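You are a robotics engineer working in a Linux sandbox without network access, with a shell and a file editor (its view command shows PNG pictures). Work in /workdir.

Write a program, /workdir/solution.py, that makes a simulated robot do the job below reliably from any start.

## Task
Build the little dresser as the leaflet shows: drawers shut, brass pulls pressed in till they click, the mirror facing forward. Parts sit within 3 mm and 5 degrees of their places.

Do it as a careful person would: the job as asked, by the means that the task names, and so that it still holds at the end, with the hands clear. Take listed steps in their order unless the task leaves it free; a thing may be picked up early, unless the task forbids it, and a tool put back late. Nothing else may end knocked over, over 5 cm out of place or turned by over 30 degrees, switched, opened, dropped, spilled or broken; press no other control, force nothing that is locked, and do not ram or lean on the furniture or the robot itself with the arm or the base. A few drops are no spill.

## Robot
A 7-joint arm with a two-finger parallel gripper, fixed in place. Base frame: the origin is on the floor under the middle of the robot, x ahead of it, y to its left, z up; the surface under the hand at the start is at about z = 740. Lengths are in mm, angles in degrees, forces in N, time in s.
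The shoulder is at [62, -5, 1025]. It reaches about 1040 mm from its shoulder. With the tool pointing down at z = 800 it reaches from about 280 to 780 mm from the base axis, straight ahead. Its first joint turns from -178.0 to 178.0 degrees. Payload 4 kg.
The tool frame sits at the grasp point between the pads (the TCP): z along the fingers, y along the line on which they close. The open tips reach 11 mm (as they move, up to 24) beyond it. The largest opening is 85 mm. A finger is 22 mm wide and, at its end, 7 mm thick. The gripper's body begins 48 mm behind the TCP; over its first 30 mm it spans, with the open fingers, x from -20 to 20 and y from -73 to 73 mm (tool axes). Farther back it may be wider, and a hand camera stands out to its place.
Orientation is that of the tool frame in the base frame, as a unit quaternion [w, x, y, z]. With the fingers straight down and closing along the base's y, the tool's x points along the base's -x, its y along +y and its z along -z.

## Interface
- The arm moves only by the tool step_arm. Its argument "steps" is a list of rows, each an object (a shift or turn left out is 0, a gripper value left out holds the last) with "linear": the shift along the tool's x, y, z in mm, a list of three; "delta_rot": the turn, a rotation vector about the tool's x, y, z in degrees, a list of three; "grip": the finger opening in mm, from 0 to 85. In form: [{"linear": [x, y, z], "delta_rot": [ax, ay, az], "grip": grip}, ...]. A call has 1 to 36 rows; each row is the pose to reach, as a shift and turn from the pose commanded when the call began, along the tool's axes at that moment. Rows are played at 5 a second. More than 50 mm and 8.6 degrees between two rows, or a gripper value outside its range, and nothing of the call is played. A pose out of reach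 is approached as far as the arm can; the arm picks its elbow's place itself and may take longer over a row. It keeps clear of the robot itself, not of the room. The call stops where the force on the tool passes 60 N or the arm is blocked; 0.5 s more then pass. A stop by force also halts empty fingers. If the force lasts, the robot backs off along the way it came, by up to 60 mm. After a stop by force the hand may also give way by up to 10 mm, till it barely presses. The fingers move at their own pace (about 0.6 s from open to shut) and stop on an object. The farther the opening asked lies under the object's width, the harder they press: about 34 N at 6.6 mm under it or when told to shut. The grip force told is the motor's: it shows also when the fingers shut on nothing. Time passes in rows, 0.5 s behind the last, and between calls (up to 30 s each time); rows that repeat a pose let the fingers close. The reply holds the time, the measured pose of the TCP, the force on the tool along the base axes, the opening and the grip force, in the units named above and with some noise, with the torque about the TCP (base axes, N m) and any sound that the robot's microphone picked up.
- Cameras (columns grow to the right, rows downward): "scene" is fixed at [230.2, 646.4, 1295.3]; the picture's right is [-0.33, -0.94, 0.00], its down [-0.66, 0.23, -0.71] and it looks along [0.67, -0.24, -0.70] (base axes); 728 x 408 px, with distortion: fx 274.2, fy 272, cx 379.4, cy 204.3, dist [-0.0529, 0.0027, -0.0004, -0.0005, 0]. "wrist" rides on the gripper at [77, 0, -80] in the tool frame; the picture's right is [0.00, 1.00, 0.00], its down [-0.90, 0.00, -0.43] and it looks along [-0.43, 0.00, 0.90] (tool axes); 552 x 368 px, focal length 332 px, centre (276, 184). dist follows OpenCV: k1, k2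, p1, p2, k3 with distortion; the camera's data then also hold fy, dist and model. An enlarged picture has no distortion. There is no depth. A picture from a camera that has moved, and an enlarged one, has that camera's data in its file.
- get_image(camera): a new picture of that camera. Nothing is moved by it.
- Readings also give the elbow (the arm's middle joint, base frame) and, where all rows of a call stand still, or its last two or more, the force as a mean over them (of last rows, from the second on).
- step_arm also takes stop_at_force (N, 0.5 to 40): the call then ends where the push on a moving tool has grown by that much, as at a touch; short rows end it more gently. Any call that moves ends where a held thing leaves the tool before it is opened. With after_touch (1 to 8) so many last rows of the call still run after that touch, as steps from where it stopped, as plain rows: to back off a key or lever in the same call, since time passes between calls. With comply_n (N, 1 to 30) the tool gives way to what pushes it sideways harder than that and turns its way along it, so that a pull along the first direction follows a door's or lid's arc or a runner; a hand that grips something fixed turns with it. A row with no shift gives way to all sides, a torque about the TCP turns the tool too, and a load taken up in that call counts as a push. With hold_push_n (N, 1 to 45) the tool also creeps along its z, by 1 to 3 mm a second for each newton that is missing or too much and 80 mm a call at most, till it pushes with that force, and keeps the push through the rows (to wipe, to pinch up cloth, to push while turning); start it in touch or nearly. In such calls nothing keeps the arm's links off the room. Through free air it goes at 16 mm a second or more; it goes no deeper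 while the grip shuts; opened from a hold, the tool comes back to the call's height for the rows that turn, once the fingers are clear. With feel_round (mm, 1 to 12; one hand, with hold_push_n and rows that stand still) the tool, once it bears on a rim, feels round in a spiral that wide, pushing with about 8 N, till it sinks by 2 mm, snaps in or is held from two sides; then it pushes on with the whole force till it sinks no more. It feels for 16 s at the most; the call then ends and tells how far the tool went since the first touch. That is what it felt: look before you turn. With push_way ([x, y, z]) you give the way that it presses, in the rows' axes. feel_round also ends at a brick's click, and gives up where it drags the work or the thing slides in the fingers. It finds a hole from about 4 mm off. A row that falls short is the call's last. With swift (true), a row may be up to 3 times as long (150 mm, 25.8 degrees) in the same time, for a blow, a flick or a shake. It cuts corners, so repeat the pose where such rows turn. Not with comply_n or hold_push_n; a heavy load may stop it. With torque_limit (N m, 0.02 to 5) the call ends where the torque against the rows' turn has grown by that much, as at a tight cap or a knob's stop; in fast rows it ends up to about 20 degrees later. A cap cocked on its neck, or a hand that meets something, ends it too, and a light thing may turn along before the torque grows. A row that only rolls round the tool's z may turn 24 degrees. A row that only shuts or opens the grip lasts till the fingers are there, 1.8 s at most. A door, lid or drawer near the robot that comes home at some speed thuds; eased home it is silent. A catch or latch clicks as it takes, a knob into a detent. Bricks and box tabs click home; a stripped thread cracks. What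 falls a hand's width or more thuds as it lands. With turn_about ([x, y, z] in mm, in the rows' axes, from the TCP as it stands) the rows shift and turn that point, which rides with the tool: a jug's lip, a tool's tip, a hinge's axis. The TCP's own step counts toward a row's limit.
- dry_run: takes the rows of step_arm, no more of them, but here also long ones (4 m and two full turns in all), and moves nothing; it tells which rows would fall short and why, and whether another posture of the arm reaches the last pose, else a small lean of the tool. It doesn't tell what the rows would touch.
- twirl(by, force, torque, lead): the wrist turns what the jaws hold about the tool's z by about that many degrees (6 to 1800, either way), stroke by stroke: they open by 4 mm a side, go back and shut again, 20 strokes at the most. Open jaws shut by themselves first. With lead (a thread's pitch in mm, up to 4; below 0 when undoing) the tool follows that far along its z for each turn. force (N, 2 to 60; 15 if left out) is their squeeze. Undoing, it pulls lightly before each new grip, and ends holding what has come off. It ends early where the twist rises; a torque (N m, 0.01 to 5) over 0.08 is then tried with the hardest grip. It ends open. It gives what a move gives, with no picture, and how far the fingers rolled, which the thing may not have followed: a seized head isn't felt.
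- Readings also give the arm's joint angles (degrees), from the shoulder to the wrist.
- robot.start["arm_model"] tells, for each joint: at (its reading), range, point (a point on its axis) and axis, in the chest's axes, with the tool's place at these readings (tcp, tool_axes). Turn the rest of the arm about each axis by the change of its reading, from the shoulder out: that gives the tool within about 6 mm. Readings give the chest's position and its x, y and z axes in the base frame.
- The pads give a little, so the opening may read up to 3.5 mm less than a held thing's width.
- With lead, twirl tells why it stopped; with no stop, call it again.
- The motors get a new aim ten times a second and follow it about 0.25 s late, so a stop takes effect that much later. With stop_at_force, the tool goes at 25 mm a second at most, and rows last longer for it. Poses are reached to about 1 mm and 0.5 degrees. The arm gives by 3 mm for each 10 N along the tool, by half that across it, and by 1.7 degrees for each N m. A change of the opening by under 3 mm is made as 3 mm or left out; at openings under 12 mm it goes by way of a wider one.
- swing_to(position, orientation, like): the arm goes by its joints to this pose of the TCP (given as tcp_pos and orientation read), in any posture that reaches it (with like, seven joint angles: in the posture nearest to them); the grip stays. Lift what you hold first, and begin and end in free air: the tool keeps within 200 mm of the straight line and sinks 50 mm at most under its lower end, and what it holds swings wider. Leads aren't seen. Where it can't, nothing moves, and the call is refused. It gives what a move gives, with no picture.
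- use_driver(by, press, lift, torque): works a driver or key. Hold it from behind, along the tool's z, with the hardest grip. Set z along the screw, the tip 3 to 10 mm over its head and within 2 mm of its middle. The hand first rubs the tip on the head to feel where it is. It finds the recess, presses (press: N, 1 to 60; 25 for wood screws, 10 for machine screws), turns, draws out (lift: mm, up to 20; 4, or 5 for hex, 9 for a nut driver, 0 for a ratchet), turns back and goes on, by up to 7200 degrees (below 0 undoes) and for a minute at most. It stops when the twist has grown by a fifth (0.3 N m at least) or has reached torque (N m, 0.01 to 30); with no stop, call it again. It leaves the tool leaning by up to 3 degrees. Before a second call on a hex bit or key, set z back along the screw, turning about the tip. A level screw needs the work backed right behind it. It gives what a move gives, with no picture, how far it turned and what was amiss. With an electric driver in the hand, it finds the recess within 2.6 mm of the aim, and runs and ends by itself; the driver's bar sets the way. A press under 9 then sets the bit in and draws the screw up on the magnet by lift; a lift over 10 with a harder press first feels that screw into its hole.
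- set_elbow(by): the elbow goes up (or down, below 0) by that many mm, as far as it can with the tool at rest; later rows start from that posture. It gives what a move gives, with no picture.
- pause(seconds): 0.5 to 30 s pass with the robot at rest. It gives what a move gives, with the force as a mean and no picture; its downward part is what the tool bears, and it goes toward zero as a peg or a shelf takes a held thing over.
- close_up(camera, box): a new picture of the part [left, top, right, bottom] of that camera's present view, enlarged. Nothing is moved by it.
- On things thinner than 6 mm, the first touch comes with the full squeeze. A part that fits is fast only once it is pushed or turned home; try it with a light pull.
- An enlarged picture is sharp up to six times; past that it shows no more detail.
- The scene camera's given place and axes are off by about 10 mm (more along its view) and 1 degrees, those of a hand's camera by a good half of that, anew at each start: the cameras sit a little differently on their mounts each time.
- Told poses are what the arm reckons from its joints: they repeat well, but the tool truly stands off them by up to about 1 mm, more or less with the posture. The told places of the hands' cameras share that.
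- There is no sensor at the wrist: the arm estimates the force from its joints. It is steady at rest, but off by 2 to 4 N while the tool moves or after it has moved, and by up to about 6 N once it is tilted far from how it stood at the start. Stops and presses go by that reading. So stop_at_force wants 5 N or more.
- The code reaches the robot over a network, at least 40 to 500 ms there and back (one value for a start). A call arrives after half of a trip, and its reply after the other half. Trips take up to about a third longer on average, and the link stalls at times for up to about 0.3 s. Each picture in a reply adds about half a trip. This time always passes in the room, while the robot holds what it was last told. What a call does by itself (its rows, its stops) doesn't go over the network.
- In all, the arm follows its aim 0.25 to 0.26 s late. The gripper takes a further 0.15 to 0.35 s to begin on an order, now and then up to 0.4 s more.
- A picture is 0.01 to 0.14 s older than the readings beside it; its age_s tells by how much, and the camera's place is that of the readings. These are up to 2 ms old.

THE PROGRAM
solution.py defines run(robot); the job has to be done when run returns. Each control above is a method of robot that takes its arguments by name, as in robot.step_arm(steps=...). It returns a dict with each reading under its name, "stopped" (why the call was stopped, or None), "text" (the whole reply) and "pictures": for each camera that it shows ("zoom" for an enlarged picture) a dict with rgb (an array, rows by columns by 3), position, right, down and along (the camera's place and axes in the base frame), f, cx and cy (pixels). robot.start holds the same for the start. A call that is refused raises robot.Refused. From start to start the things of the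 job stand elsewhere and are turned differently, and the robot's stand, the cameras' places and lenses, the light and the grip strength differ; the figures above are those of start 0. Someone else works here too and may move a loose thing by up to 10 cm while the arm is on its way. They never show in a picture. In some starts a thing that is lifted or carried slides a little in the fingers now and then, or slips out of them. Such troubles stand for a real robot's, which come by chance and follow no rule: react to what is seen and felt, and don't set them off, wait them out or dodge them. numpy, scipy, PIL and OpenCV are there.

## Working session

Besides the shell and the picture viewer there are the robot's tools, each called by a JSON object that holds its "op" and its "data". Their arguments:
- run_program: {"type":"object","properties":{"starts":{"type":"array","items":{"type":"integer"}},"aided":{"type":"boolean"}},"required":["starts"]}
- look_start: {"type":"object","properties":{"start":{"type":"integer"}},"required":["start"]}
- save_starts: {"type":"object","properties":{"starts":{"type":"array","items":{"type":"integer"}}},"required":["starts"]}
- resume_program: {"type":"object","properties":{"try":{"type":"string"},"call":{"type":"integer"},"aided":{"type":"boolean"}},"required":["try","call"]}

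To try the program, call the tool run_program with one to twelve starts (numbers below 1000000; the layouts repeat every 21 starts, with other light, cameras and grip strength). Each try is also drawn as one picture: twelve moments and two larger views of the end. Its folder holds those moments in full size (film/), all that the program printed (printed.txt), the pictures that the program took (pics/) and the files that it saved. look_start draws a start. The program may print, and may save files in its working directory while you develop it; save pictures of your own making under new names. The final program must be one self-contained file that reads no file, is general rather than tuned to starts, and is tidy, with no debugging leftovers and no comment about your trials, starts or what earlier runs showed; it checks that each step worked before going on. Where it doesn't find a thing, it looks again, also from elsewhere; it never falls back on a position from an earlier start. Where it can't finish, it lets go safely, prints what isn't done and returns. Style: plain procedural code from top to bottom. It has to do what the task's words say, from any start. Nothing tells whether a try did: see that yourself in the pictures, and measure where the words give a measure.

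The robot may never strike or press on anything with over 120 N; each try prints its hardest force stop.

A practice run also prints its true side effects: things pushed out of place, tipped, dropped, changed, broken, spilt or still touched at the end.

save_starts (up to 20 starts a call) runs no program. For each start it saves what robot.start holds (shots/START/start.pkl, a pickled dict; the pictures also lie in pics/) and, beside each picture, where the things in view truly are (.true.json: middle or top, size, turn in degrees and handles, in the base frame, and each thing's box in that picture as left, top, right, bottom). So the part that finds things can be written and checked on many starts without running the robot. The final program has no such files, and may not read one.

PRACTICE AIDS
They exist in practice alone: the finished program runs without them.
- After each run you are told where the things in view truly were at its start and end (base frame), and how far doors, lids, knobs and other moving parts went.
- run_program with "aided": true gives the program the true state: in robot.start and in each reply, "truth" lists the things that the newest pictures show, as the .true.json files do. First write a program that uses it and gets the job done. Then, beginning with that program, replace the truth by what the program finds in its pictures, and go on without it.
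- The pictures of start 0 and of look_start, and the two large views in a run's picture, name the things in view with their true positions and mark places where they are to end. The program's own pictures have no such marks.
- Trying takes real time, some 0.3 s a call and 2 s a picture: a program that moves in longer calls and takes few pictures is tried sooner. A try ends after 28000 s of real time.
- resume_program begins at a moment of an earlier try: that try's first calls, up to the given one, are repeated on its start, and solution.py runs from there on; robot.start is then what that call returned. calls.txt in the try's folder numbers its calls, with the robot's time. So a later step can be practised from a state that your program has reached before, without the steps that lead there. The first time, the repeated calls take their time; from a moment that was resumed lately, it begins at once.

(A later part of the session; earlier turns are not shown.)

```bash
cd /workdir && cat src/g_job.py
```

```text
# ---------------------------------------------------------------- measuring at close range

# How far a part may sit off its place in the dresser, or in its stand: shifts, then turns.
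PLAY = {"left side": (0.4, 0.4, 0.2, 0.1, 0.5, 0.3), "right side": (0.4, 0.4, 0.2, 0.1, 0.5, 0.3),
        "back": (0.5, 0.4, 0.3, 0.3, 0.1, 0.2), "drawer": (0.8, 0.6, 0.4, 0.2, 0.1, 0.3),
        "top": (0.5, 0.5, 0.3, 0.1, 0.1, 0.3), "pull": (0.3, 0.5, 0.3, 0.3, 0.3, 0.3),
        "post": (0.3, 0.3, 0.2, 1.5, 1.5, 1), "mirror": (1.5, 0.5, 0.3, 2, 0.2, 0.4)}
STOCK_PLAY = {"left side": (0.6, 2, 0.3, 0.2, 1, 0.4), "right side": (0.6, 2, 0.3, 0.2, 1, 0.4),
              "back": (3, 1, 0.3, 4, 0.1, 0.6), "mirror": (3, 1, 0.3, 3, 0.1, 0.6),
              "post": (0.5, 0.5, 0.2, 2, 2, 1.5)}


def zoom_on(view, points, margin=15):
    """An enlarged view of these points."""
    pixels = pixels_of(view, points)
    size = np.array(view.free.shape[::-1], float)
    low, high = np.clip(pixels.min(0) - margin, 0, size), np.clip(pixels.max(0) + margin, 0, size)
    half = size * np.clip(((high - low) / size).max(), 0.25, 0.6) / 2
    middle = np.clip((low + high) / 2, half, size - half)
    return look(box=list(np.r_[middle - half, middle + half]))


def brass_share(name, frame, view):
    """How much of a pull at this pose shows as brass."""
    points = apply(frame, SKINS["pull"][0])
    at = pixel_index(view, pixels_of(view, 0.8 * points + 0.2 * middle_of(name, frame)))
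    return view.colours[at][view.free[at], BRASS].sum() / max(view.free[at].sum(), 100)


def sight_pull(name, view):
    """Measures a pull that lies in its pocket or loose; tells whether it is there."""
    frame, miss = state.poses[name], 0
    if stand_of(name) == name:
        spread = (5, 5, 0, 0, 0, 10) if name in state.stances else (1.5, 1.5, 0.3, 1, 0, 3)
        frame, miss = fit_pull(name, [frame], [zoom_on(view, corners_of(name, frame), 50)], spread)
        note(name, frame)
    return miss < (0.4 if name in state.stances else 0.8) and brass_share(name, frame, view) > 0.4


def sight_stock(name):
    """Measures a waiting part from above it; tells whether it is still about where it was."""
    stand, kind = stand_of(name), kind_of(name)
    views = [look()]
    if stand != name and not refine(stand, views):
        if not find_again(stand):
            raise Impasse(f"the {stand} is not to be found")
        return False
    if kind == "pull":
        there = sight_pull(name, views[0])
    elif stand == name and name in state.stances and state.stances[name][2, 2] > 0.99:
        there = refine(name, views)
        if not there and find_again(name):
            return False
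    else:
        views.append(zoom_on(views[0], corners_of(name, state.poses[name])))
        spread = STOCK_PLAY[kind] if stand != name and state.stances[name][2, 2] > 0.99 else (
            (1, 1, 1, 0.6, 0.6, 0.6) if name not in state.stances else (2.5, 2.5, 2.5, 2, 2, 2))
        frame, share, _ = fit(name, state.poses[name], views, spread)
        there = share > 0.4
        note(name, frame)
    if not there:
        lose(name, state.poses[name])
        raise Trouble(f"the {name} is not where it was")
    return True


def sight_dresser(name, views):
    """Measures the dresser, and the parts that are to take this one in."""
    frame, share, _ = fit("plinth", state.poses["plinth"], views, (1.5, 1.5, 0.5, 0.15, 0.15, 0.7))
    if share < 0.3:
        raise Trouble("the dresser is not where it was")
    note("plinth", frame)
    for host in hosts_of(name):
        if host != "plinth":
            note(host, fit(host, state.poses[host], views, PLAY[kind_of(host)])[0])


def nearest_foot(name, view):
    """The lowest of the held part's edge points that the view shows."""
    points = apply(state.poses[name], EDGES[kind_of(name)][0] + EDGES[kind_of(name)][2])
    points = points[view.free[pixel_index(view, pixels_of(view, points))]
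                    & (cast(camera_of(view)[:3, 3], points, {name: state.poses[name]})[0] > 0.999)]
    return points[points[:, 2] < points[:, 2].min(initial=1e6) + 10]


def sight_held(name, thorough):
    """Measures how the part sits in the fingers; gives the views.

    A thorough look also finds it where it has slid or turned between the pads.
    """
    views = [look()]
    if kind_of(name) == "pull":
        return views
    tool = views[0].tool
    pads = tool @ shift(z=8) @ turn(y=bearing(-tool[2, 2::-2]))
    droop = 1.2 if kind_of(name) == "drawer" else 0.3
    if thorough:
        starts = [(shift(*(aside * pads[:3, 0] - (0, 0, down))) @ tool, 2 if aside else 0.5, 2 if down else 0.6)
                  for down, aside in product((0, 5, 10, 15, 20), (0, -5, 5))]
        starts += [(pads @ turn(y=by) @ inverse(pads) @ tool, 2, 2) for by in (-8, -5, -2.5, 2.5, 5, 8)]
        frames = [fit(name, start @ state.taken, views, (aside, 0.7, down, droop, 0.5, 0.3), pads)[0]
                  for start, aside, down in starts]
        best = np.argmax([proof(name, frame, views[0]) + 2.5 * (i == 0) for i, frame in enumerate(frames)])
        if best or apart(tool @ state.taken, frames[0])[0] > 2:
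            state.taken = centred(inverse(tool) @ frames[best], state.hold)
            state.poses[name] = tool @ state.taken
    foot = nearest_foot(name, views[0])
    if kind_of(name) not in BULKY and len(foot):
        views.append(zoom_on(views[0], foot, 60))
    aside = 0.3 if name == "mirror" else 1.2
    frame, share, _ = fit(name, tool @ state.taken, views, (aside, 0.7, 0.6, droop, 0.5, 0.3), pads)
    state.grasp, state.poses[name] = inverse(tool) @ frame, frame
    if not thorough and share < state.share - 0.1:
        return sight_held(name, True)
    state.share = share
    return views


# ---------------------------------------------------------------- handling the parts

BULKY = ("drawer", "top")

# Where a part is tried next if it does not enter: for one that goes in downward, and level.
NUDGES = (((0, 0), (0, 0), (0, -1.5), (0, 1.5), (1.3, -0.7), (-1.3, -0.7), (1.3, 0.7), (-1.3, 0.7)),
          ((0, 0), (0, 1.8), (0, 0), (0, 3.6), (0, -1.5), (1.3, 1), (-1.3, 1), (0, 5.4)))


def go_to(goal, *later):
    if not travel(goal, *later):
        raise Trouble("no clear way for the arm")


def centred(grasp, hold):
    """The grasp nearest to this one in which the part lies flat between the pads, as in the hold."""
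    miss = offset(np.eye(4), grasp @ hold.tool)
    return pose((miss[0], state.pad_middle, miss[2]), miss[3:] * (0, 1, 0)) @ inverse(hold.tool)


def take(name, hold):
    """Takes a part up; tells whether it was still about where the hold was planned for."""
    grip(max(60, hold.opening))
    planned = picking(name, straightened(name) @ hold.skew, hold)
    go_to(*planned)
    if not sight_stock(name):
        return False
    frame = straightened(name) @ hold.skew
    above, on, lifted = picking(name, frame, hold)
    if apart(planned[1], on)[0] > 10:
        return False
    grip(hold.opening)
    deeper = 1.5 * (kind_of(name) == "pull")
    if creep(on @ shift(z=-20), 8, pace=5) > 2.5 or creep(shift(z=-deeper) @ on, 7) > 2.5 + deeper:
        slide(above)
        raise Trouble(f"the fingers were stopped on their way to the {name}")
    if abs(grip(0) - hold.width + 1) > (3 if np.allclose(hold.skew, np.eye(4)) else 8):
        grip(hold.opening)
        slide(above)
        raise Trouble(f"the fingers missed the {name}")
    state.grasp = state.taken = state.at_first = centred(inverse(measured()) @ frame, hold)
    move_to_stand(name, None, frame)
    state.held, state.hold = name, hold
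    rises = np.array([shift(z=lifted[2, 3] - on[2, 3] + up) @ state.aim for up in range(0, 101, 20)])
    reached = [i == 0 or posture(rise, on)[1] > 0 for i, rise in enumerate(rises)]
    if creep(rises[np.argmax(np.clip(room_along(rises, obstacles()), 0, 6) * reached)], 20, pace=4) > 3:
        raise Trouble(f"the {name} does not come free")
    return True


def sag():
    """How far the held part seems to have slid down in the fingers."""
    before, now = (middle_of(state.held, state.aim @ grasp)[2] for grasp in (state.at_first, state.grasp))
    return max(before - now, 0)


def let_go(name, stand):
    """Opens the fingers and draws the hand back."""
    state.held = None
    move_to_stand(name, stand, measured() @ state.grasp)
    grip(state.hold.opening)
    creep(state.aim @ shift(z=-HOVER), 12, pace=5)


def wriggle(name, pose_at, start, end, way, swing):
    """Feeds the held part in slowly, swinging it a little to all sides; tells whether it went."""
    middle = shift(*middle_of(name))
    tools = []
    for i, out in enumerate(np.arange(start, end, -0.125)):
        aside = np.zeros(3)
        aside[way == 0] = swing * np.sin(2 * np.pi * i / np.array([11, 8]))
        wobble = pose(aside, (0, 0, 0.55 * np.sin(2 * np.pi * i / 6.3)))
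        tools.append(pose_at(out) @ middle @ wobble @ inverse(middle) @ inverse(state.grasp))
    return follow(tools, stop_at_force=7)


def set_down(name, rest):
    """Brings the held part to a resting place and lets go."""
    spot = inverse(state.poses[rest.stand]) @ rest.frame if rest.stand else None
    depth = HANDLING[kind_of(name)].lift if rest.stand else 0

    def pose_at(out):
        return shift(z=out) @ (upright(state.poses[rest.stand]) @ spot if rest.stand else rest.frame)

    def tool(out):
        return pose_at(out) @ inverse(state.grasp)

    go_to(tool(depth + 35), tool(0))
    for attempt in range(4):
        if kind_of(name) != "pull":
            views = sight_held(name, True)
            if rest.stand:
                refine(rest.stand, views)
        if creep(tool(depth + 5), 6, pace=4) < 2 or not rest.stand:
            if attempt:
                wriggle(name, pose_at, depth + 2, depth - 4, np.array([0, 0, 1]), attempt / 2)
            if creep(tool(-2.5 - sag()), 5, pace=1) < 7 + sag() + 2 * attempt or not rest.stand:
                slide(shift(z=0.7) @ state.aim)
                let_go(name, rest.stand)
                return rest_at(name, rest, pose_at(0))
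        slide(tool(depth + 12), 3)
    raise Trouble(f"the {name} could not be set down")


def still_out(name, tool):
    """How far the held part is from its place, along its way in, with the tool at this pose."""
    return (inverse(place_of(name)) @ tool @ state.grasp)[:3, 3] @ HANDLING[kind_of(name)].way


def press_home(name, tool):
    """Pushes the held pull into its hole; tells whether it clicked."""
    creep(tool(-1), 8, pace=1.5)
    for out in range(-3, -12, -2):
        if ("snap" in state.sounds or still_out(name, measured()) > 5
                or np.linalg.norm(state.reply["wrist_force"]) > 14):
            break
        slide(tool(out), 2)
    return "snap" in state.sounds


def push_home(name, tool, slack):
    """Pushes the held part home; tells whether it came within `slack` of its place.

    A wide part that meets something at one end turns between the pads before any force is felt.
    """
    how = HANDLING[kind_of(name)]
    if kind_of(name) in ("back", "top", "mirror"):
        before = state.grasp
        creep(tool(max(how.looks[-1] - 21, -1.5)), 7, pace=1.5)
        sight_held(name, True)
        if abs(offset(inverse(before), inverse(state.grasp))[4]) > 1.8:
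            return False
    creep(tool(-2.5 - sag() * how.way[2]), 8, pace=2)
    return still_out(name, measured()) < slack


def take_up_play(name):
    """Draws a seated part forward within its play, since pushing the drawers in sets all back."""
    plinth = upright(state.poses["plinth"])
    behind = (inverse(plinth @ PLACES[name]) @ measured() @ state.grasp)[1, 3]
    creep(shift(*-np.clip(behind + 0.4, -1.8, 1.8) * plinth[:3, 1] + (0, 0, 0.7)) @ state.aim, 6, pace=0.5)


def put_in(name, chosen):
    """Brings the held part to its place, pushes it home and lets go."""
    how = HANDLING[kind_of(name)]
    aside = np.zeros(3)

    def pose_at(out):
        return on_way_in(name, out) @ shift(*aside) @ chosen.spin

    def tool(out):
        return pose_at(out) @ inverse(state.grasp)

    def sight(thorough):
        views = sight_held(name, thorough)
        if kind_of(name) not in BULKY:
            sight_dresser(name, views)

    go_to(*(lane_of(name) @ chosen.spin @ inverse(state.grasp)))
    sight(True)
    for out in how.looks[1:]:
        if creep(tool(out), 6, pace=3) > 2:
            raise Trouble(f"the {name} met something on its way in")
        sight(False)
    state.sounds = ""
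    mouth = how.looks[-1] - 5
    for attempt, aside[how.way == 0] in enumerate(NUDGES[abs(how.way[1])]):
        creep(tool(mouth + 3), 7)
        if attempt or kind_of(name) in ("back", "mirror"):
            wriggle(name, pose_at, mouth + 2, mouth - 3.5, how.way, 1.0 if attempt else 0.3)
        # A part that is stopped again and again, well inside, has slid down unseen and is home.
        slack = np.clip(mouth - 4, 3.5, 16) if attempt > 1 and how.way[2] else 3.5
        if press_home(name, tool) if kind_of(name) == "pull" else push_home(name, tool, slack):
            if name in ("top", "mirror"):
                take_up_play(name)
            return let_go(name, "plinth")
        back = (how.looks[-1] - still_out(name, state.aim)) * place_of(name)[:3, :3] @ how.way
        slide(shift(*back) @ state.aim, 3)
        sight(True)
    slide(tool(how.looks[0]), 3)
    raise Trouble(f"the {name} does not go into its place")


def shows_in_place(name, views):
    """Measures a part that was let go; tells whether it sits in its place."""
    note(name, place_of(name))
    sight_dresser(name, views)
    if kind_of(name) == "pull":
        return max(brass_share(name, place_of(name), view) for view in views) > 0.25
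    frame, share, _ = fit(name, place_of(name), views, np.maximum(PLAY[kind_of(name)], 0.7))
    note(name, frame)
    return share > 0.45


def check(name):
    """Looks at a part that was put in, if need be also from elsewhere."""
    if not (shows_in_place(name, [look()]) or shows_in_place(name, views_of(name, place_of(name), 330, 3))):
        lose(name, state.poses[name])
        raise Trouble(f"the {name} does not show in its place")


# ---------------------------------------------------------------- the job

def prepare():
    """Finds the kit, and how the camera sits on the hand."""
    state.white = white_of(state.robot.start["pictures"]["wrist"]["rgb"])
    views = survey()
    calibrate()
    for name in LOOSE[1:]:
        if name in state.poses:
            refine(name, [best_view(middle_of(name, state.poses[name]), views)], (6, 6, 0.5, 0.1, 0.1, 1.5))
    state.outline = np.concatenate([corners_of(name, frame)[:, :2] for name, frame in state.poses.items()])
    choose_front()


def preview(name):
    """Measures the dresser from near the pose in which a bulky part will hide it."""
    above = (place_of(name) @ (shift(z=60) if name == "top" else shift(y=35, z=100))
             @ ways_in(name, name)[0].hold.tool)
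    sight_dresser(name, views_from([shift(z=up) @ above for up in (30, 0, 60)], 1))


def withdraw():
    """Draws the hand out from among the things, by the roomiest way."""
    if not state.held:
        grip(max(state.reply["gripper_width"], 30))
    others = obstacles()
    if room_along(state.aim[None], others)[0] < 25:
        ways = [-state.aim[:3, 2], np.array([0, 0, 1]), -state.poses["plinth"][:3, 1]]
        paths = [np.array([shift(*far * way) @ state.aim for far in (5, 10, 20, 35, 50)]) for way in ways]
        creep(max(paths, key=lambda path: np.minimum(room_along(path, others), 10).sum())[-1], 15, pace=4)


def put_aside():
    """Sets the held part down where it can be taken again."""
    look()
    chosen = detour(state.held, hold=hold_of(inverse(state.grasp), state.hold.width, state.hold.opening, 0))
    if chosen.merit < HOPELESS:
        raise Impasse(f"there is no place to set the {state.held} down")
    set_down(state.held, chosen.rest)


def recover():
    """Empties the hand, finds what is missing, and measures the things on the table anew."""
    withdraw()
    if state.held:
        put_aside()
    for name in list(state.lost):
        seek(name)
        distance, angle = apart(state.poses[name], state.poses["plinth"] @ PLACES[name])
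        if distance < 3 and angle < 4 and kind_of(name) != "pull":
            move_to_stand(name, "plinth", state.poses[name])
    views = views_of("plinth", state.poses["plinth"], 450, 2)
    if not refine("plinth", views, (6, 6, 0.5, 0.1, 0.1, 3)) and not find_again("plinth"):
        raise Impasse("the dresser is not to be found")


def advance(name):
    """Makes one move towards having a part in its place."""
    part, chosen = plan(name)
    if chosen.merit < HOPELESS:
        if stand_of(part) == part:
            lose(part, state.poses[part])
        raise Impasse(f"there is no way to take the {part}")
    if kind_of(name) in BULKY and not chosen.rest:
        preview(name)
    if take(part, chosen.hold):
        if chosen.rest:
            set_down(part, chosen.rest)
        else:
            put_in(name, chosen)


def build(name):
    """Gets a part into its place, trying anew after a mishap."""
    troubled, impasses, state.doubt = False, 0, 0
    for _ in range(30):
        try:
            if troubled:
                recover()
            troubled = False
            if stand_of(name) != "plinth":
                advance(name)
            if stand_of(name) == "plinth":
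                return check(name)
        except Trouble as trouble:
            print(f"At the {name}: {trouble}.")
            troubled, impasses = True, impasses + isinstance(trouble, Impasse)
            state.doubt = min(state.doubt + 5 * (not state.lost), 25)
            if impasses == 3:
                break
    raise Trouble(f"the {name} could not be put in")


def inspect():
    """Takes the hand clear of the dresser and tells which parts do not show in their places."""
    keep_above(200)
    state.unseen = 0
    grip(85)
    views = views_of("plinth", shift(z=90) @ state.poses["plinth"], 400, 3)
    refine("plinth", views)
    amiss = []
    for name in STEPS:
        place = upright(state.poses["plinth"]) @ PLACES[name]
        if kind_of(name) != "pull":
            frame = fit(name, state.poses[name], views, np.maximum(PLAY[kind_of(name)], 0.7))[0]
            if np.linalg.norm(middle_of(name, frame) - middle_of(name, place)) > 3 or apart(frame, place)[1] > 5:
                amiss.append(name)
    return amiss


def give_up():
    """Sets down what is held, if that can be done, and takes the hand out of the way."""
    try:
        withdraw()
        if state.held:
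            put_aside()
        keep_above(200)
    except Trouble as trouble:
        print(f"While clearing away: {trouble}.")


def run(robot):
    begin(robot)
    try:
        prepare()
        for name in STEPS:
            build(name)
        amiss = inspect()
        print(f"Not quite in place: {', '.join(amiss)}." if amiss else "The dresser is built.")
    except Trouble as trouble:
        left = [name for name in STEPS if stand_of(name) != "plinth"]
        print(f"Stopped, since {trouble}. Not put in: {', '.join(left)}.")
        give_up()
```

```bash
cd /workdir && cat dev/o1.txt | tail -30; cat dev/mk.py dev/wrap.py dev/lib.py dev/x3.py; ls dev
```

```text
12 18 mirror -y13 h25 r470 rak | [-77 w12*] -3 13s
13 2 back -y0 h24 r648 rak | NONE-226 1s
13 3 back +z2 h84 r758 rak | -4 1s
13 17 mirror +z9 h65 r717 rak | -5 0s
13 18 mirror -y0 h25 r681 rak | [-141 w12*] NONE-259 61s
14 2 back +z14 h62 r535 lee | -2 1s
14 3 back +y20 h54 r466 plh,rie,lee | NONE-210 2s
14 19 mirror +y2 h173 r564 top | [-74 w12*] -1 11s
14 20 mirror +z6 h50 r707  | -1 0s
15 2 back +y0 h24 r693 rak | NONE-217 2s
15 3 back +y0 h24 r753 rak | NONE-204 1s
15 17 mirror +z1 h71 r758 rak | -16 1s
15 18 mirror +z24 h68 r741 rak | -6 0s
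16 2 back +z1 h70 r569 rak | -2 1s
16 3 back +y0 h24 r484 plh,rak,rie | NONE-227 1s
16 17 mirror +z2 h71 r510 rak | -1 0s
16 18 mirror +y0 h25 r502 rak | [-74 w12*] [-16 w8] -1 15s
17 2 back -y0 h24 r759 rak | NONE-214 1s
17 3 back +y7 h16 r702 plh,rak | NONE-292 1s
17 17 mirror +z15 h56 r672 rak | -5 0s
17 18 mirror -y0 h25 r757 rak | [-141 w12*] NONE-264 55s
18 2 back -y0 h24 r699 rak | NONE-260 1s
18 3 back +y0 h24 r628 rak,top | NONE-204 1s
18 17 mirror -y0 h25 r683 rak | [-141 w12*] NONE-241 66s
18 18 mirror +z3 h57 r745 rak | -2 0s
19 2 back +y0 h24 r693 rak,mir | NONE-250 1s
19 3 back -y0 h24 r688 rak,mir | NONE-265 1s
19 17 mirror +x20 h93 r698 rak | -2 0s
19 18 mirror +y14 h21 r816 rak | NONE-221 3s
good 32 of 80
"""python3 dev/mk.py [resume=runs/X/s_name.pkl] [stop=name] [plain]"""
import sys,glob,base64,zlib,pickle
a=dict((x.split('=')+[''])[:2] for x in sys.argv[1:])
s=''.join(open(f).read().rstrip('\n')+'\n\n\n' for f in sorted(glob.glob('/workdir/src/*.py'))).rstrip('\n')+'\n'
if 'plain' not in a:
    r=None
    if 'resume' in a:
        b=open(a['resume'],'rb').read()
        if '/v_' in a['resume']:
            import numpy; v=pickle.loads(b); b=pickle.dumps((None,int(a['resume'].split('/v_')[1][:4]),v[a.get('when','before')]))
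        r=base64.b64encode(zlib.compress(b)).decode(); print('resume at call',pickle.loads(b)[1])
    s+=open('/workdir/dev/wrap.py').read()+f"RESUME = {r!r}\nSTOP_AT = {a.get('stop')!r}\nOVERLAYS = {'noov' not in a}\n"
    import json,os,numpy as np
    P={}
    for n in filter(None,a.get('prep','').split(',')):
        f=sorted(glob.glob(f'/workdir/runs/*_start{n}/prep.pkl')+glob.glob(f'/workdir/runs/019_start{n}/s_rightside.pkl'))[-1]
        P[tuple(np.round(json.load(open(os.path.dirname(f)+'/pics/000_scene.json'))['position']))]=(int(n),pickle.load(open(f,'rb'))[2])
    for n in filter(None,a.get('ids','').split(',')):
        P[tuple(np.round(pickle.load(open(f'/workdir/shots/{n}/start.pkl','rb'))['pictures']['scene']['position']))]=(int(n),None)
    s+=f"PREP = {base64.b64encode(zlib.compress(pickle.dumps(P))).decode()!r}\n"
    if 'extra' in a: s+=open(a['extra']).read()
open('/workdir/solution.py','w').write(s); compile(s,'s','exec'); print(len(s.splitlines()),'lines')


# ================================================================ development wrapper
import base64, pickle, sys, time, traceback, zlib, os
np.set_printoptions(precision=2, suppress=True, linewidth=200)
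D = SimpleNamespace(calls=0, pending=[], n=0, truth={}, out=open("trace.txt", "w"), step="prep", t0=time.time())
def say(*a):
    print(*a, file=D.out, flush=True)
def dev_overlay(view, items):
    im = cv2.resize((255 * (view.rgb[:, :, ::-1] / 255.) ** .75).astype(np.uint8), None, fx=2, fy=2, interpolation=cv2.INTER_CUBIC)
    for name, frame in items.items():
        l = edge_lines(name, items, view, 5)
        if not l or not len(l.seen): continue
        gap, w = nearest_edges(l, 1.5)
        tol = 2.2 * np.hypot(0.5, 0.25 * view.focus / l.seen[:, 2])
        for p, g, ww, b, t in zip(l.pixels, gap, w, l.border, tol):
            ok = abs(g) < t and ww > (.15 if b else .08)
            cv2.circle(im, tuple(np.rint(((p + .5) * 2 - .5) * 8).astype(int)), 10, ((0, 255, 0) if b else (255, 255, 0)) if ok else ((0, 0, 255) if b else (255, 0, 255)), -1, cv2.LINE_AA, 3)
    return im
def snapshot():
    return deepcopy({k: v for k, v in vars(state).items() if k not in ("robot", "reply")} | {"reply": {k: v for k, v in state.reply.items() if k not in ("pictures", "truth", "arm_model")}})
def flush():
    for tag, shot, view, before in D.pending:
        if D.step != "prep" and OVERLAYS:
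            im = dev_overlay(view, {k: v for k, v in things_near(view.tool[:3, 3], 300).items() if k != "leaflet"})
            cv2.putText(im, tag, (5, 20), 0, 0.7, (0, 255, 255), 2)
            cv2.imwrite(f"o_{tag}.jpg", im)
        pickle.dump(dict(shot=shot, before=before, after=snapshot()), open(f"v_{tag}.pkl", "wb"))
    D.pending = []
class Proxy:
    def __init__(self, robot):
        self.real, self.start, self.Refused = robot, robot.start, robot.Refused
    def __getattr__(self, name):
        def call(**kw):
            if name not in ("get_image", "close_up"): flush()
            try:
                r = getattr(self.real, name)(**kw)
            except self.Refused as e:
                say("   refused", name, str(e)[:200]); raise
            D.calls += 1
            if name in ("get_image", "close_up"):
                D.shot = dict(list(r["pictures"].values())[0], truth=r.get("truth")); D.truth = r.get("truth") or []
            else:
                extra = {k: v for k, v in r.items() if not k.startswith(("joints allow", "stopped in")) and k not in ("stopped", "text", "time", "tcp_pos", "orientation", "wrist_force", "ft_torque", "gripper_width", "grip_force", "joint angles", "mean force", "elbow", "pictures", "truth", "chest position", "chest axes")}
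                last = kw["steps"][-1] if "steps" in kw else {}
                f = np.array(r["wrist_force"]); who = sys._getframe(1)
                while who.f_code.co_name in ("slide", "follow", "creep", "grip", "swing", "settle", "travel", "go_to"): who = who.f_back
                loud = r["stopped"] or extra or np.abs(f).max() > 3.5
                if name == "step_arm" or loud:
                    say(("!" if loud else " ") + f"#{D.calls} {who.f_code.co_name}", name if not last else f"g{last['grip']}" if "grip" in last else np.round(last["linear"], 1), "at", r["tcp_pos"], "F", np.round(f).astype(int), "w", r["gripper_width"], (r["stopped"] or "").replace("the force on the tool changed by as much as was asked", "touch")[:60].split(";")[0], extra or "")
            return r
        return call
TRUE = {"plinth": "dresser plinth", "left side": "left dresser side", "right side": "right dresser side", "back": "back panel", "drawer": "little drawer", "top": "dresser top", "post": "mirror post", "mirror": "framed mirror", "pull": "brass pull", "rack": "panel rack", "post holder": "post holder", "pull holder": "knob holder", "leaflet": "dresser leaflet"}
def versus(name, frame):
    B = BOXES[kind_of(name)]; c = apply(frame, (B[:, 0:6:2].min(0) + B[:, 1:6:2].max(0)) / 2)
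    ts = [t for t in D.truth if t["name"] == TRUE[kind_of(name)]]
    if not ts: return ""
    t = min(ts, key=lambda t: np.linalg.norm(c - t["centre"]))
    return "e " + " ".join(map(str, np.round([*((c - t['centre']) @ frame[:3, :3]), (bearing(frame[:3, 0]) - t['yaw'] + 90) % 180 - 90], 1))) + (f" tilt {t['tilt']}" if t['tilt'] % 90 else "")
real_look, real_fit = look, fit
def look(box=None):
    view = real_look(box); D.n += 1
    tag = f"{D.calls:04d}_{D.step.replace(' ', '')}_{sys._getframe(1).f_code.co_name}"
    D.pending.append((tag, D.shot, view, snapshot()))
    return view
def fit(name, frame, views, spread, pivot=None, **kw):
    r = real_fit(name, frame, views, spread, pivot, **kw)
    f = sys._getframe(1); who = f.f_code.co_name
    if who not in ("find", "<listcomp>", "locate", "fitted") and not (who == "sight_held" and spread[0] in (2, 0.5)):
        p = frame if pivot is None else pivot
        say(f" v{D.calls} {name} {who[-6:]} {r[1]:.2f}/{sum(len(m[2]) for m in r[2])}", *np.round(offset(p, r[0] @ inverse(frame) @ p), 1), versus(name, r[0]))
    return r
def wrap(fn, before=None, after=None):
    real = globals()[fn]
    def call(*a, **k):
        t = time.process_time(); b = before(*a, **k) if before else None
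        r = real(*a, **k)
        if after: after(r, b, time.process_time() - t, *a, **k)
        return r
    globals()[fn] = call
def tilt(frame): return round(float(np.degrees(np.arccos(np.clip(frame[2, 2], -1, 1)))))
def hold_text(p):
    return "none" if p.merit < -900 else f"{p.merit:.0f} w{p.hold.width} tool {offset(np.eye(4), p.hold.tool).round()} " + (f"rest {p.rest.stand} {p.rest.frame[:3, 3].round()} tilt {tilt(p.rest.frame)}" if p.rest else "")
def checkpoint(*a):
    flush(); pickle.dump((D.step, D.calls, snapshot()), open(f"c_{D.calls:04d}_{sys._getframe(2).f_code.co_name}.pkl", "wb"))
wrap("plan", checkpoint, lambda r, b, t, n: say(f"-- plan #{D.calls} {r[0]}", hold_text(r[1]), f"{t:.0f}s"))
wrap("locate", None, lambda r, b, t, n, v, s, g=None: say(f"-- locate #{D.calls} {n} none") if r[0] is None else say(f"-- locate #{D.calls} {n} views {len(v)} at {middle_of(n, r[0]).round()} up {r[0][2, :3].round(2)} share {r[1]:.2f}", versus(n, r[0]), f"{t:.0f}s"))
wrap("sight_held", lambda *a: state.taken, lambda r, b, t, n, th: None if b is state.taken else say("-- slid", n, offset(np.eye(4), state.taken @ inverse(b)).round(1)))
wrap("sight_pull", None, lambda r, b, t, n, v: say(f" v{D.calls} {n} {r}", versus(n, state.poses[n])))
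wrap("fit_pull", None, lambda r, b, t, n, f, v, s: len(f) > 1 or say(f" v{D.calls} fit_pull {r[1]:.2f}", offset(f[0], r[0]).round(1), versus(n, r[0])))
wrap("recover", lambda: (checkpoint(), say(f"-- recover #{D.calls} lost {list(state.lost)} held {state.held}")))
wrap("brass_share", None, lambda r, b, t, *a: say(f"   brass {r:.2f}"))
real_print = print
def print(*a, file=None, **k):
    real_print(*a, file=file, **k)
    if file is None: real_print("##", *a, file=D.out, flush=True)
real_swing = swing
def swing(tool, joints):
    key = state.held and D.drops.get(state.held)
    if key and sys._getframe(3).f_code.co_name in ("put_in", "set_down"):
        how = key[0]
        if how[0] > 0:
            key[0] = (how[0] - 1, *how[1:])
        else:
            key.pop(0); by = offset(state.aim, tool); by *= min(1, how[1] / np.linalg.norm(by[:3]), 25 / np.linalg.norm(by[3:])); say("-- inject", how)
            rows = [{"linear": list(by[:3] * i / 5), "delta_rot": list(by[3:] * i / 5), "grip": 0 if i < 2 else 85} for i in range(1, 6)]
            state.robot.step_arm(steps=rows + 3 * rows[-1:])
            heed(state.robot.step_arm(steps=4 * [{"grip": 0}]), state.aim)
    real_swing(tool, joints)
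real_build = build
class Halt(Exception): pass
def build(name):
    flush(); D.step = name
    if name == STOP_AT: raise Halt()
    say(f"== {name} from call {D.calls}, real {time.time() - D.t0:.0f} s")
    thing = MOVES.get(getattr(D, "start", None), {}).get(name)
    if thing:
        group = with_riders(thing, state.poses[thing]); others = obstacles(without=[*group, "table"])
        for far, angle in product((90, 70, 50, 30, 15), range(10, 360, 30)):
            frame = shift(*apply(turn(z=angle), (far, 0, 0))) @ state.poses[thing] @ turn(z=8)
            if min(clearance(f, boxes_of(n), others)[0] for n, f in with_riders(thing, frame).items()) > 25 and 380 < np.linalg.norm((frame[:3, 3] - state.shoulder)[:2]) < 720:
                note(thing, frame); say("-- belief moved", thing, far, angle); break
    real_build(name)
    say("   placed", name, offset(state.poses["plinth"] @ PLACES[name], state.poses[name]))
real_prepare = prepare
def prepare():
    if D.prep:
        keep = {k: getattr(state, k) for k in ("reply", "aim", "opening")}
        vars(state).update(D.prep); vars(state).update(keep)
        state.outline = np.concatenate([corners_of(name, frame)[:, :2] for name, frame in state.poses.items()])
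        choose_front()
    else:
        real_prepare(); pickle.dump((None, 0, snapshot()), open("prep.pkl", "wb"))
    say("camera", offset(np.eye(4), state.camera_error))
real_run = run
def unpack(text): return pickle.loads(zlib.decompress(base64.b64decode(text)))
def run(robot):
    robot = Proxy(robot); D.drops = {}
    try:
        if RESUME:
            name, D.calls, snap = unpack(RESUME)
            state.doubt = 0; vars(state).update(snap); state.robot = robot; D.drops = DROPS.get("resume", {})
            if "experiment" in globals():
                D.step = name or "x"; experiment()
            else:
                D.step = name
                if state.lost or state.held: recover()
                for step in STEPS[STEPS.index(name):]: build(step)
        else:
            D.start, D.prep = unpack(PREP).get(tuple(np.round(robot.start["pictures"]["scene"]["position"])), (None, None))
            D.drops = DROPS.get(D.start, {})
            if "experiment" in globals():
                begin(robot); prepare(); experiment()
            else:
                real_run(robot)
    except Halt:
        pass
    except Exception as e:
        say(traceback.format_exc()); print("FAILED at", D.step, repr(e))
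    flush(); print(f"calls {D.calls} real {time.time() - D.t0:.0f} s")
DROPS = {}
MOVES = {}
import pickle,time,sys,glob
for f in sorted(glob.glob('/workdir/src/*.py')): exec(compile(open(f).read(),f,'exec'))
state.doubt=0
np.set_printoptions(precision=2,suppress=True,linewidth=190)
PAL=np.array([(128,128,128),(0,200,0),(0,60,255),(120,200,240),(200,0,200),(0,255,255),(255,200,0)],np.float32)
def load(run,s):
    st=pickle.load(open(f'/workdir/shots/{s%21}/start.pkl','rb')); begin(SimpleNamespace(start=st))
    state.white=white_of(st['pictures']['wrist']['rgb'])
    L=pickle.load(open(f'/workdir/runs/{run}_start{s}/log.pkl','rb'))
    truth={}
    for l in L:
        for t in l['truth'] or []: truth[(t['name'],tuple(t['centre']))]=t
    return L,list(truth.values())
def overlay(view,items,sc=2):
    im=cv2.resize((255*(view.rgb[:,:,::-1]/255.)**.75).astype(np.uint8),None,fx=sc,fy=sc,interpolation=cv2.INTER_CUBIC)
    for name,frame in items:
        l=edge_lines(name,dict(items),view,5)
        if not l or not len(l.seen): continue
        gap,w=nearest_edges(l,1.5)
        for p,g,ww,b in zip(l.pixels,gap,w,l.border):
            ok=abs(g)<1.3 and ww>(.15 if b else .05)
            cv2.circle(im,tuple(np.rint(((p+.5)*sc-.5)*8).astype(int)),8,((0,255,0) if b else (255,255,0)) if ok else ((0,0,255) if b else (255,0,255)),-1,cv2.LINE_AA,3)
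    return im
def tile(ims,n,out='/workdir/dev/g1.png'):
    ims=list(ims)
    while len(ims)%n: ims.append(ims[0]*0)
    cv2.imwrite(out,np.vstack([np.hstack(ims[i:i+n]) for i in range(0,len(ims),n)]))
TRUE = {"plinth": "dresser plinth", "left side": "left dresser side", "right side": "right dresser side", "back": "back panel", "drawer": "little drawer", "top": "dresser top", "post": "mirror post", "mirror": "framed mirror", "pull": "brass pull", "rack": "panel rack", "post holder": "post holder", "pull holder": "knob holder", "leaflet": "dresser leaflet"}
def true_of(T,name,frame):
    c=middle_of(name,frame); ts=[t for t in T if t['name']==TRUE[kind_of(name)]]
    return min(ts,key=lambda t:np.linalg.norm(c-t['centre'])) if ts else None
def err(T,name,frame):
    t=true_of(T,name,frame)
    return ((middle_of(name,frame)-t['centre'])@frame[:3,:3]).round(1) if t else None
def loadv(f,when='before'):
    v=pickle.load(open(f,'rb')); vars(state).update(v[when]); return view_of(v['shot']),v['shot'].get('truth') or []
def vf(run,n): return glob.glob(f'/workdir/runs/{run}/v_{n:04d}_*')[0]
def loadc(f):
    step,n,snap=pickle.load(open(f,'rb')); vars(state).update(snap); return step
def crop(v,name,frame,size=300,dots=True,margin=25):
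    p=pixels_of(v,corners_of(name,frame)); c=(p.min(0)+p.max(0))/2; h=np.ptp(p,axis=0).max()/2+margin; k=size/2/h
    M=np.array([[k,0,size/2-k*c[0]],[0,k,size/2-k*c[1]]])
    im=cv2.warpAffine(np.uint8(255*(v.rgb[:,:,::-1]/255)**.7),M,(size,size),flags=cv2.INTER_CUBIC)
    l=dots and edge_lines(name,{**things_near(frame[:3,3]),name:frame},v,5)
    if l:
        for q in l.pixels: cv2.circle(im,tuple(np.rint(M@np.r_[q,1]).astype(int)),1,(255,255,0),-1)
    return im
DROPS = {120: {"mirror": [(1, 60)]}, 121: {"left side": [(0, 70)], "post 2": [(1, 60)]},
         122: {"drawer 3": [(1, 60)], "mirror": [(0, 50)]}, 123: {"top": [(1, 60)], "pull 1": [(4, 40)]}, 124: {"back": [(0, 60)]}}
MOVES = {122: {"back": "plinth"}}
base.py
cal0.npy
cal0.py
dims.py
drops
e1.py
e2.py
e3.py
e4.py
e5.py
e6.py
e7.py
e8.py
e9.py
e_.py
ed.py
fit0.png
fit1.png
fit2.png
fit3.png
fit4.png
fit5.png
fit6.png
fitk0.png
fitk1.png
fitk2.png
g1.png
g2.png
grid.py
kin.py
lib.py
mk.py
mk_drops.py
nav.py
o1.txt
o2.txt
ov0.png
ov1.png
overview.py
p1.py
p2.py
r1.py
r2.py
rect.py
src_v1
src_v2
t1.py
t2.py
t_arm.py
t_arm2.py
t_cal.py
t_dbg.py
t_drop.py
t_end.py
t_held.py
t_kin.py
t_lane.py
t_leaf.py
t_loc.py
t_p.py
t_p2.py
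t_plan.py
t_plan.py.new
t_see.py
tr.sh
vis.py
wrap.py
x1.py
x2.py
x3.py
x_survey.py
```

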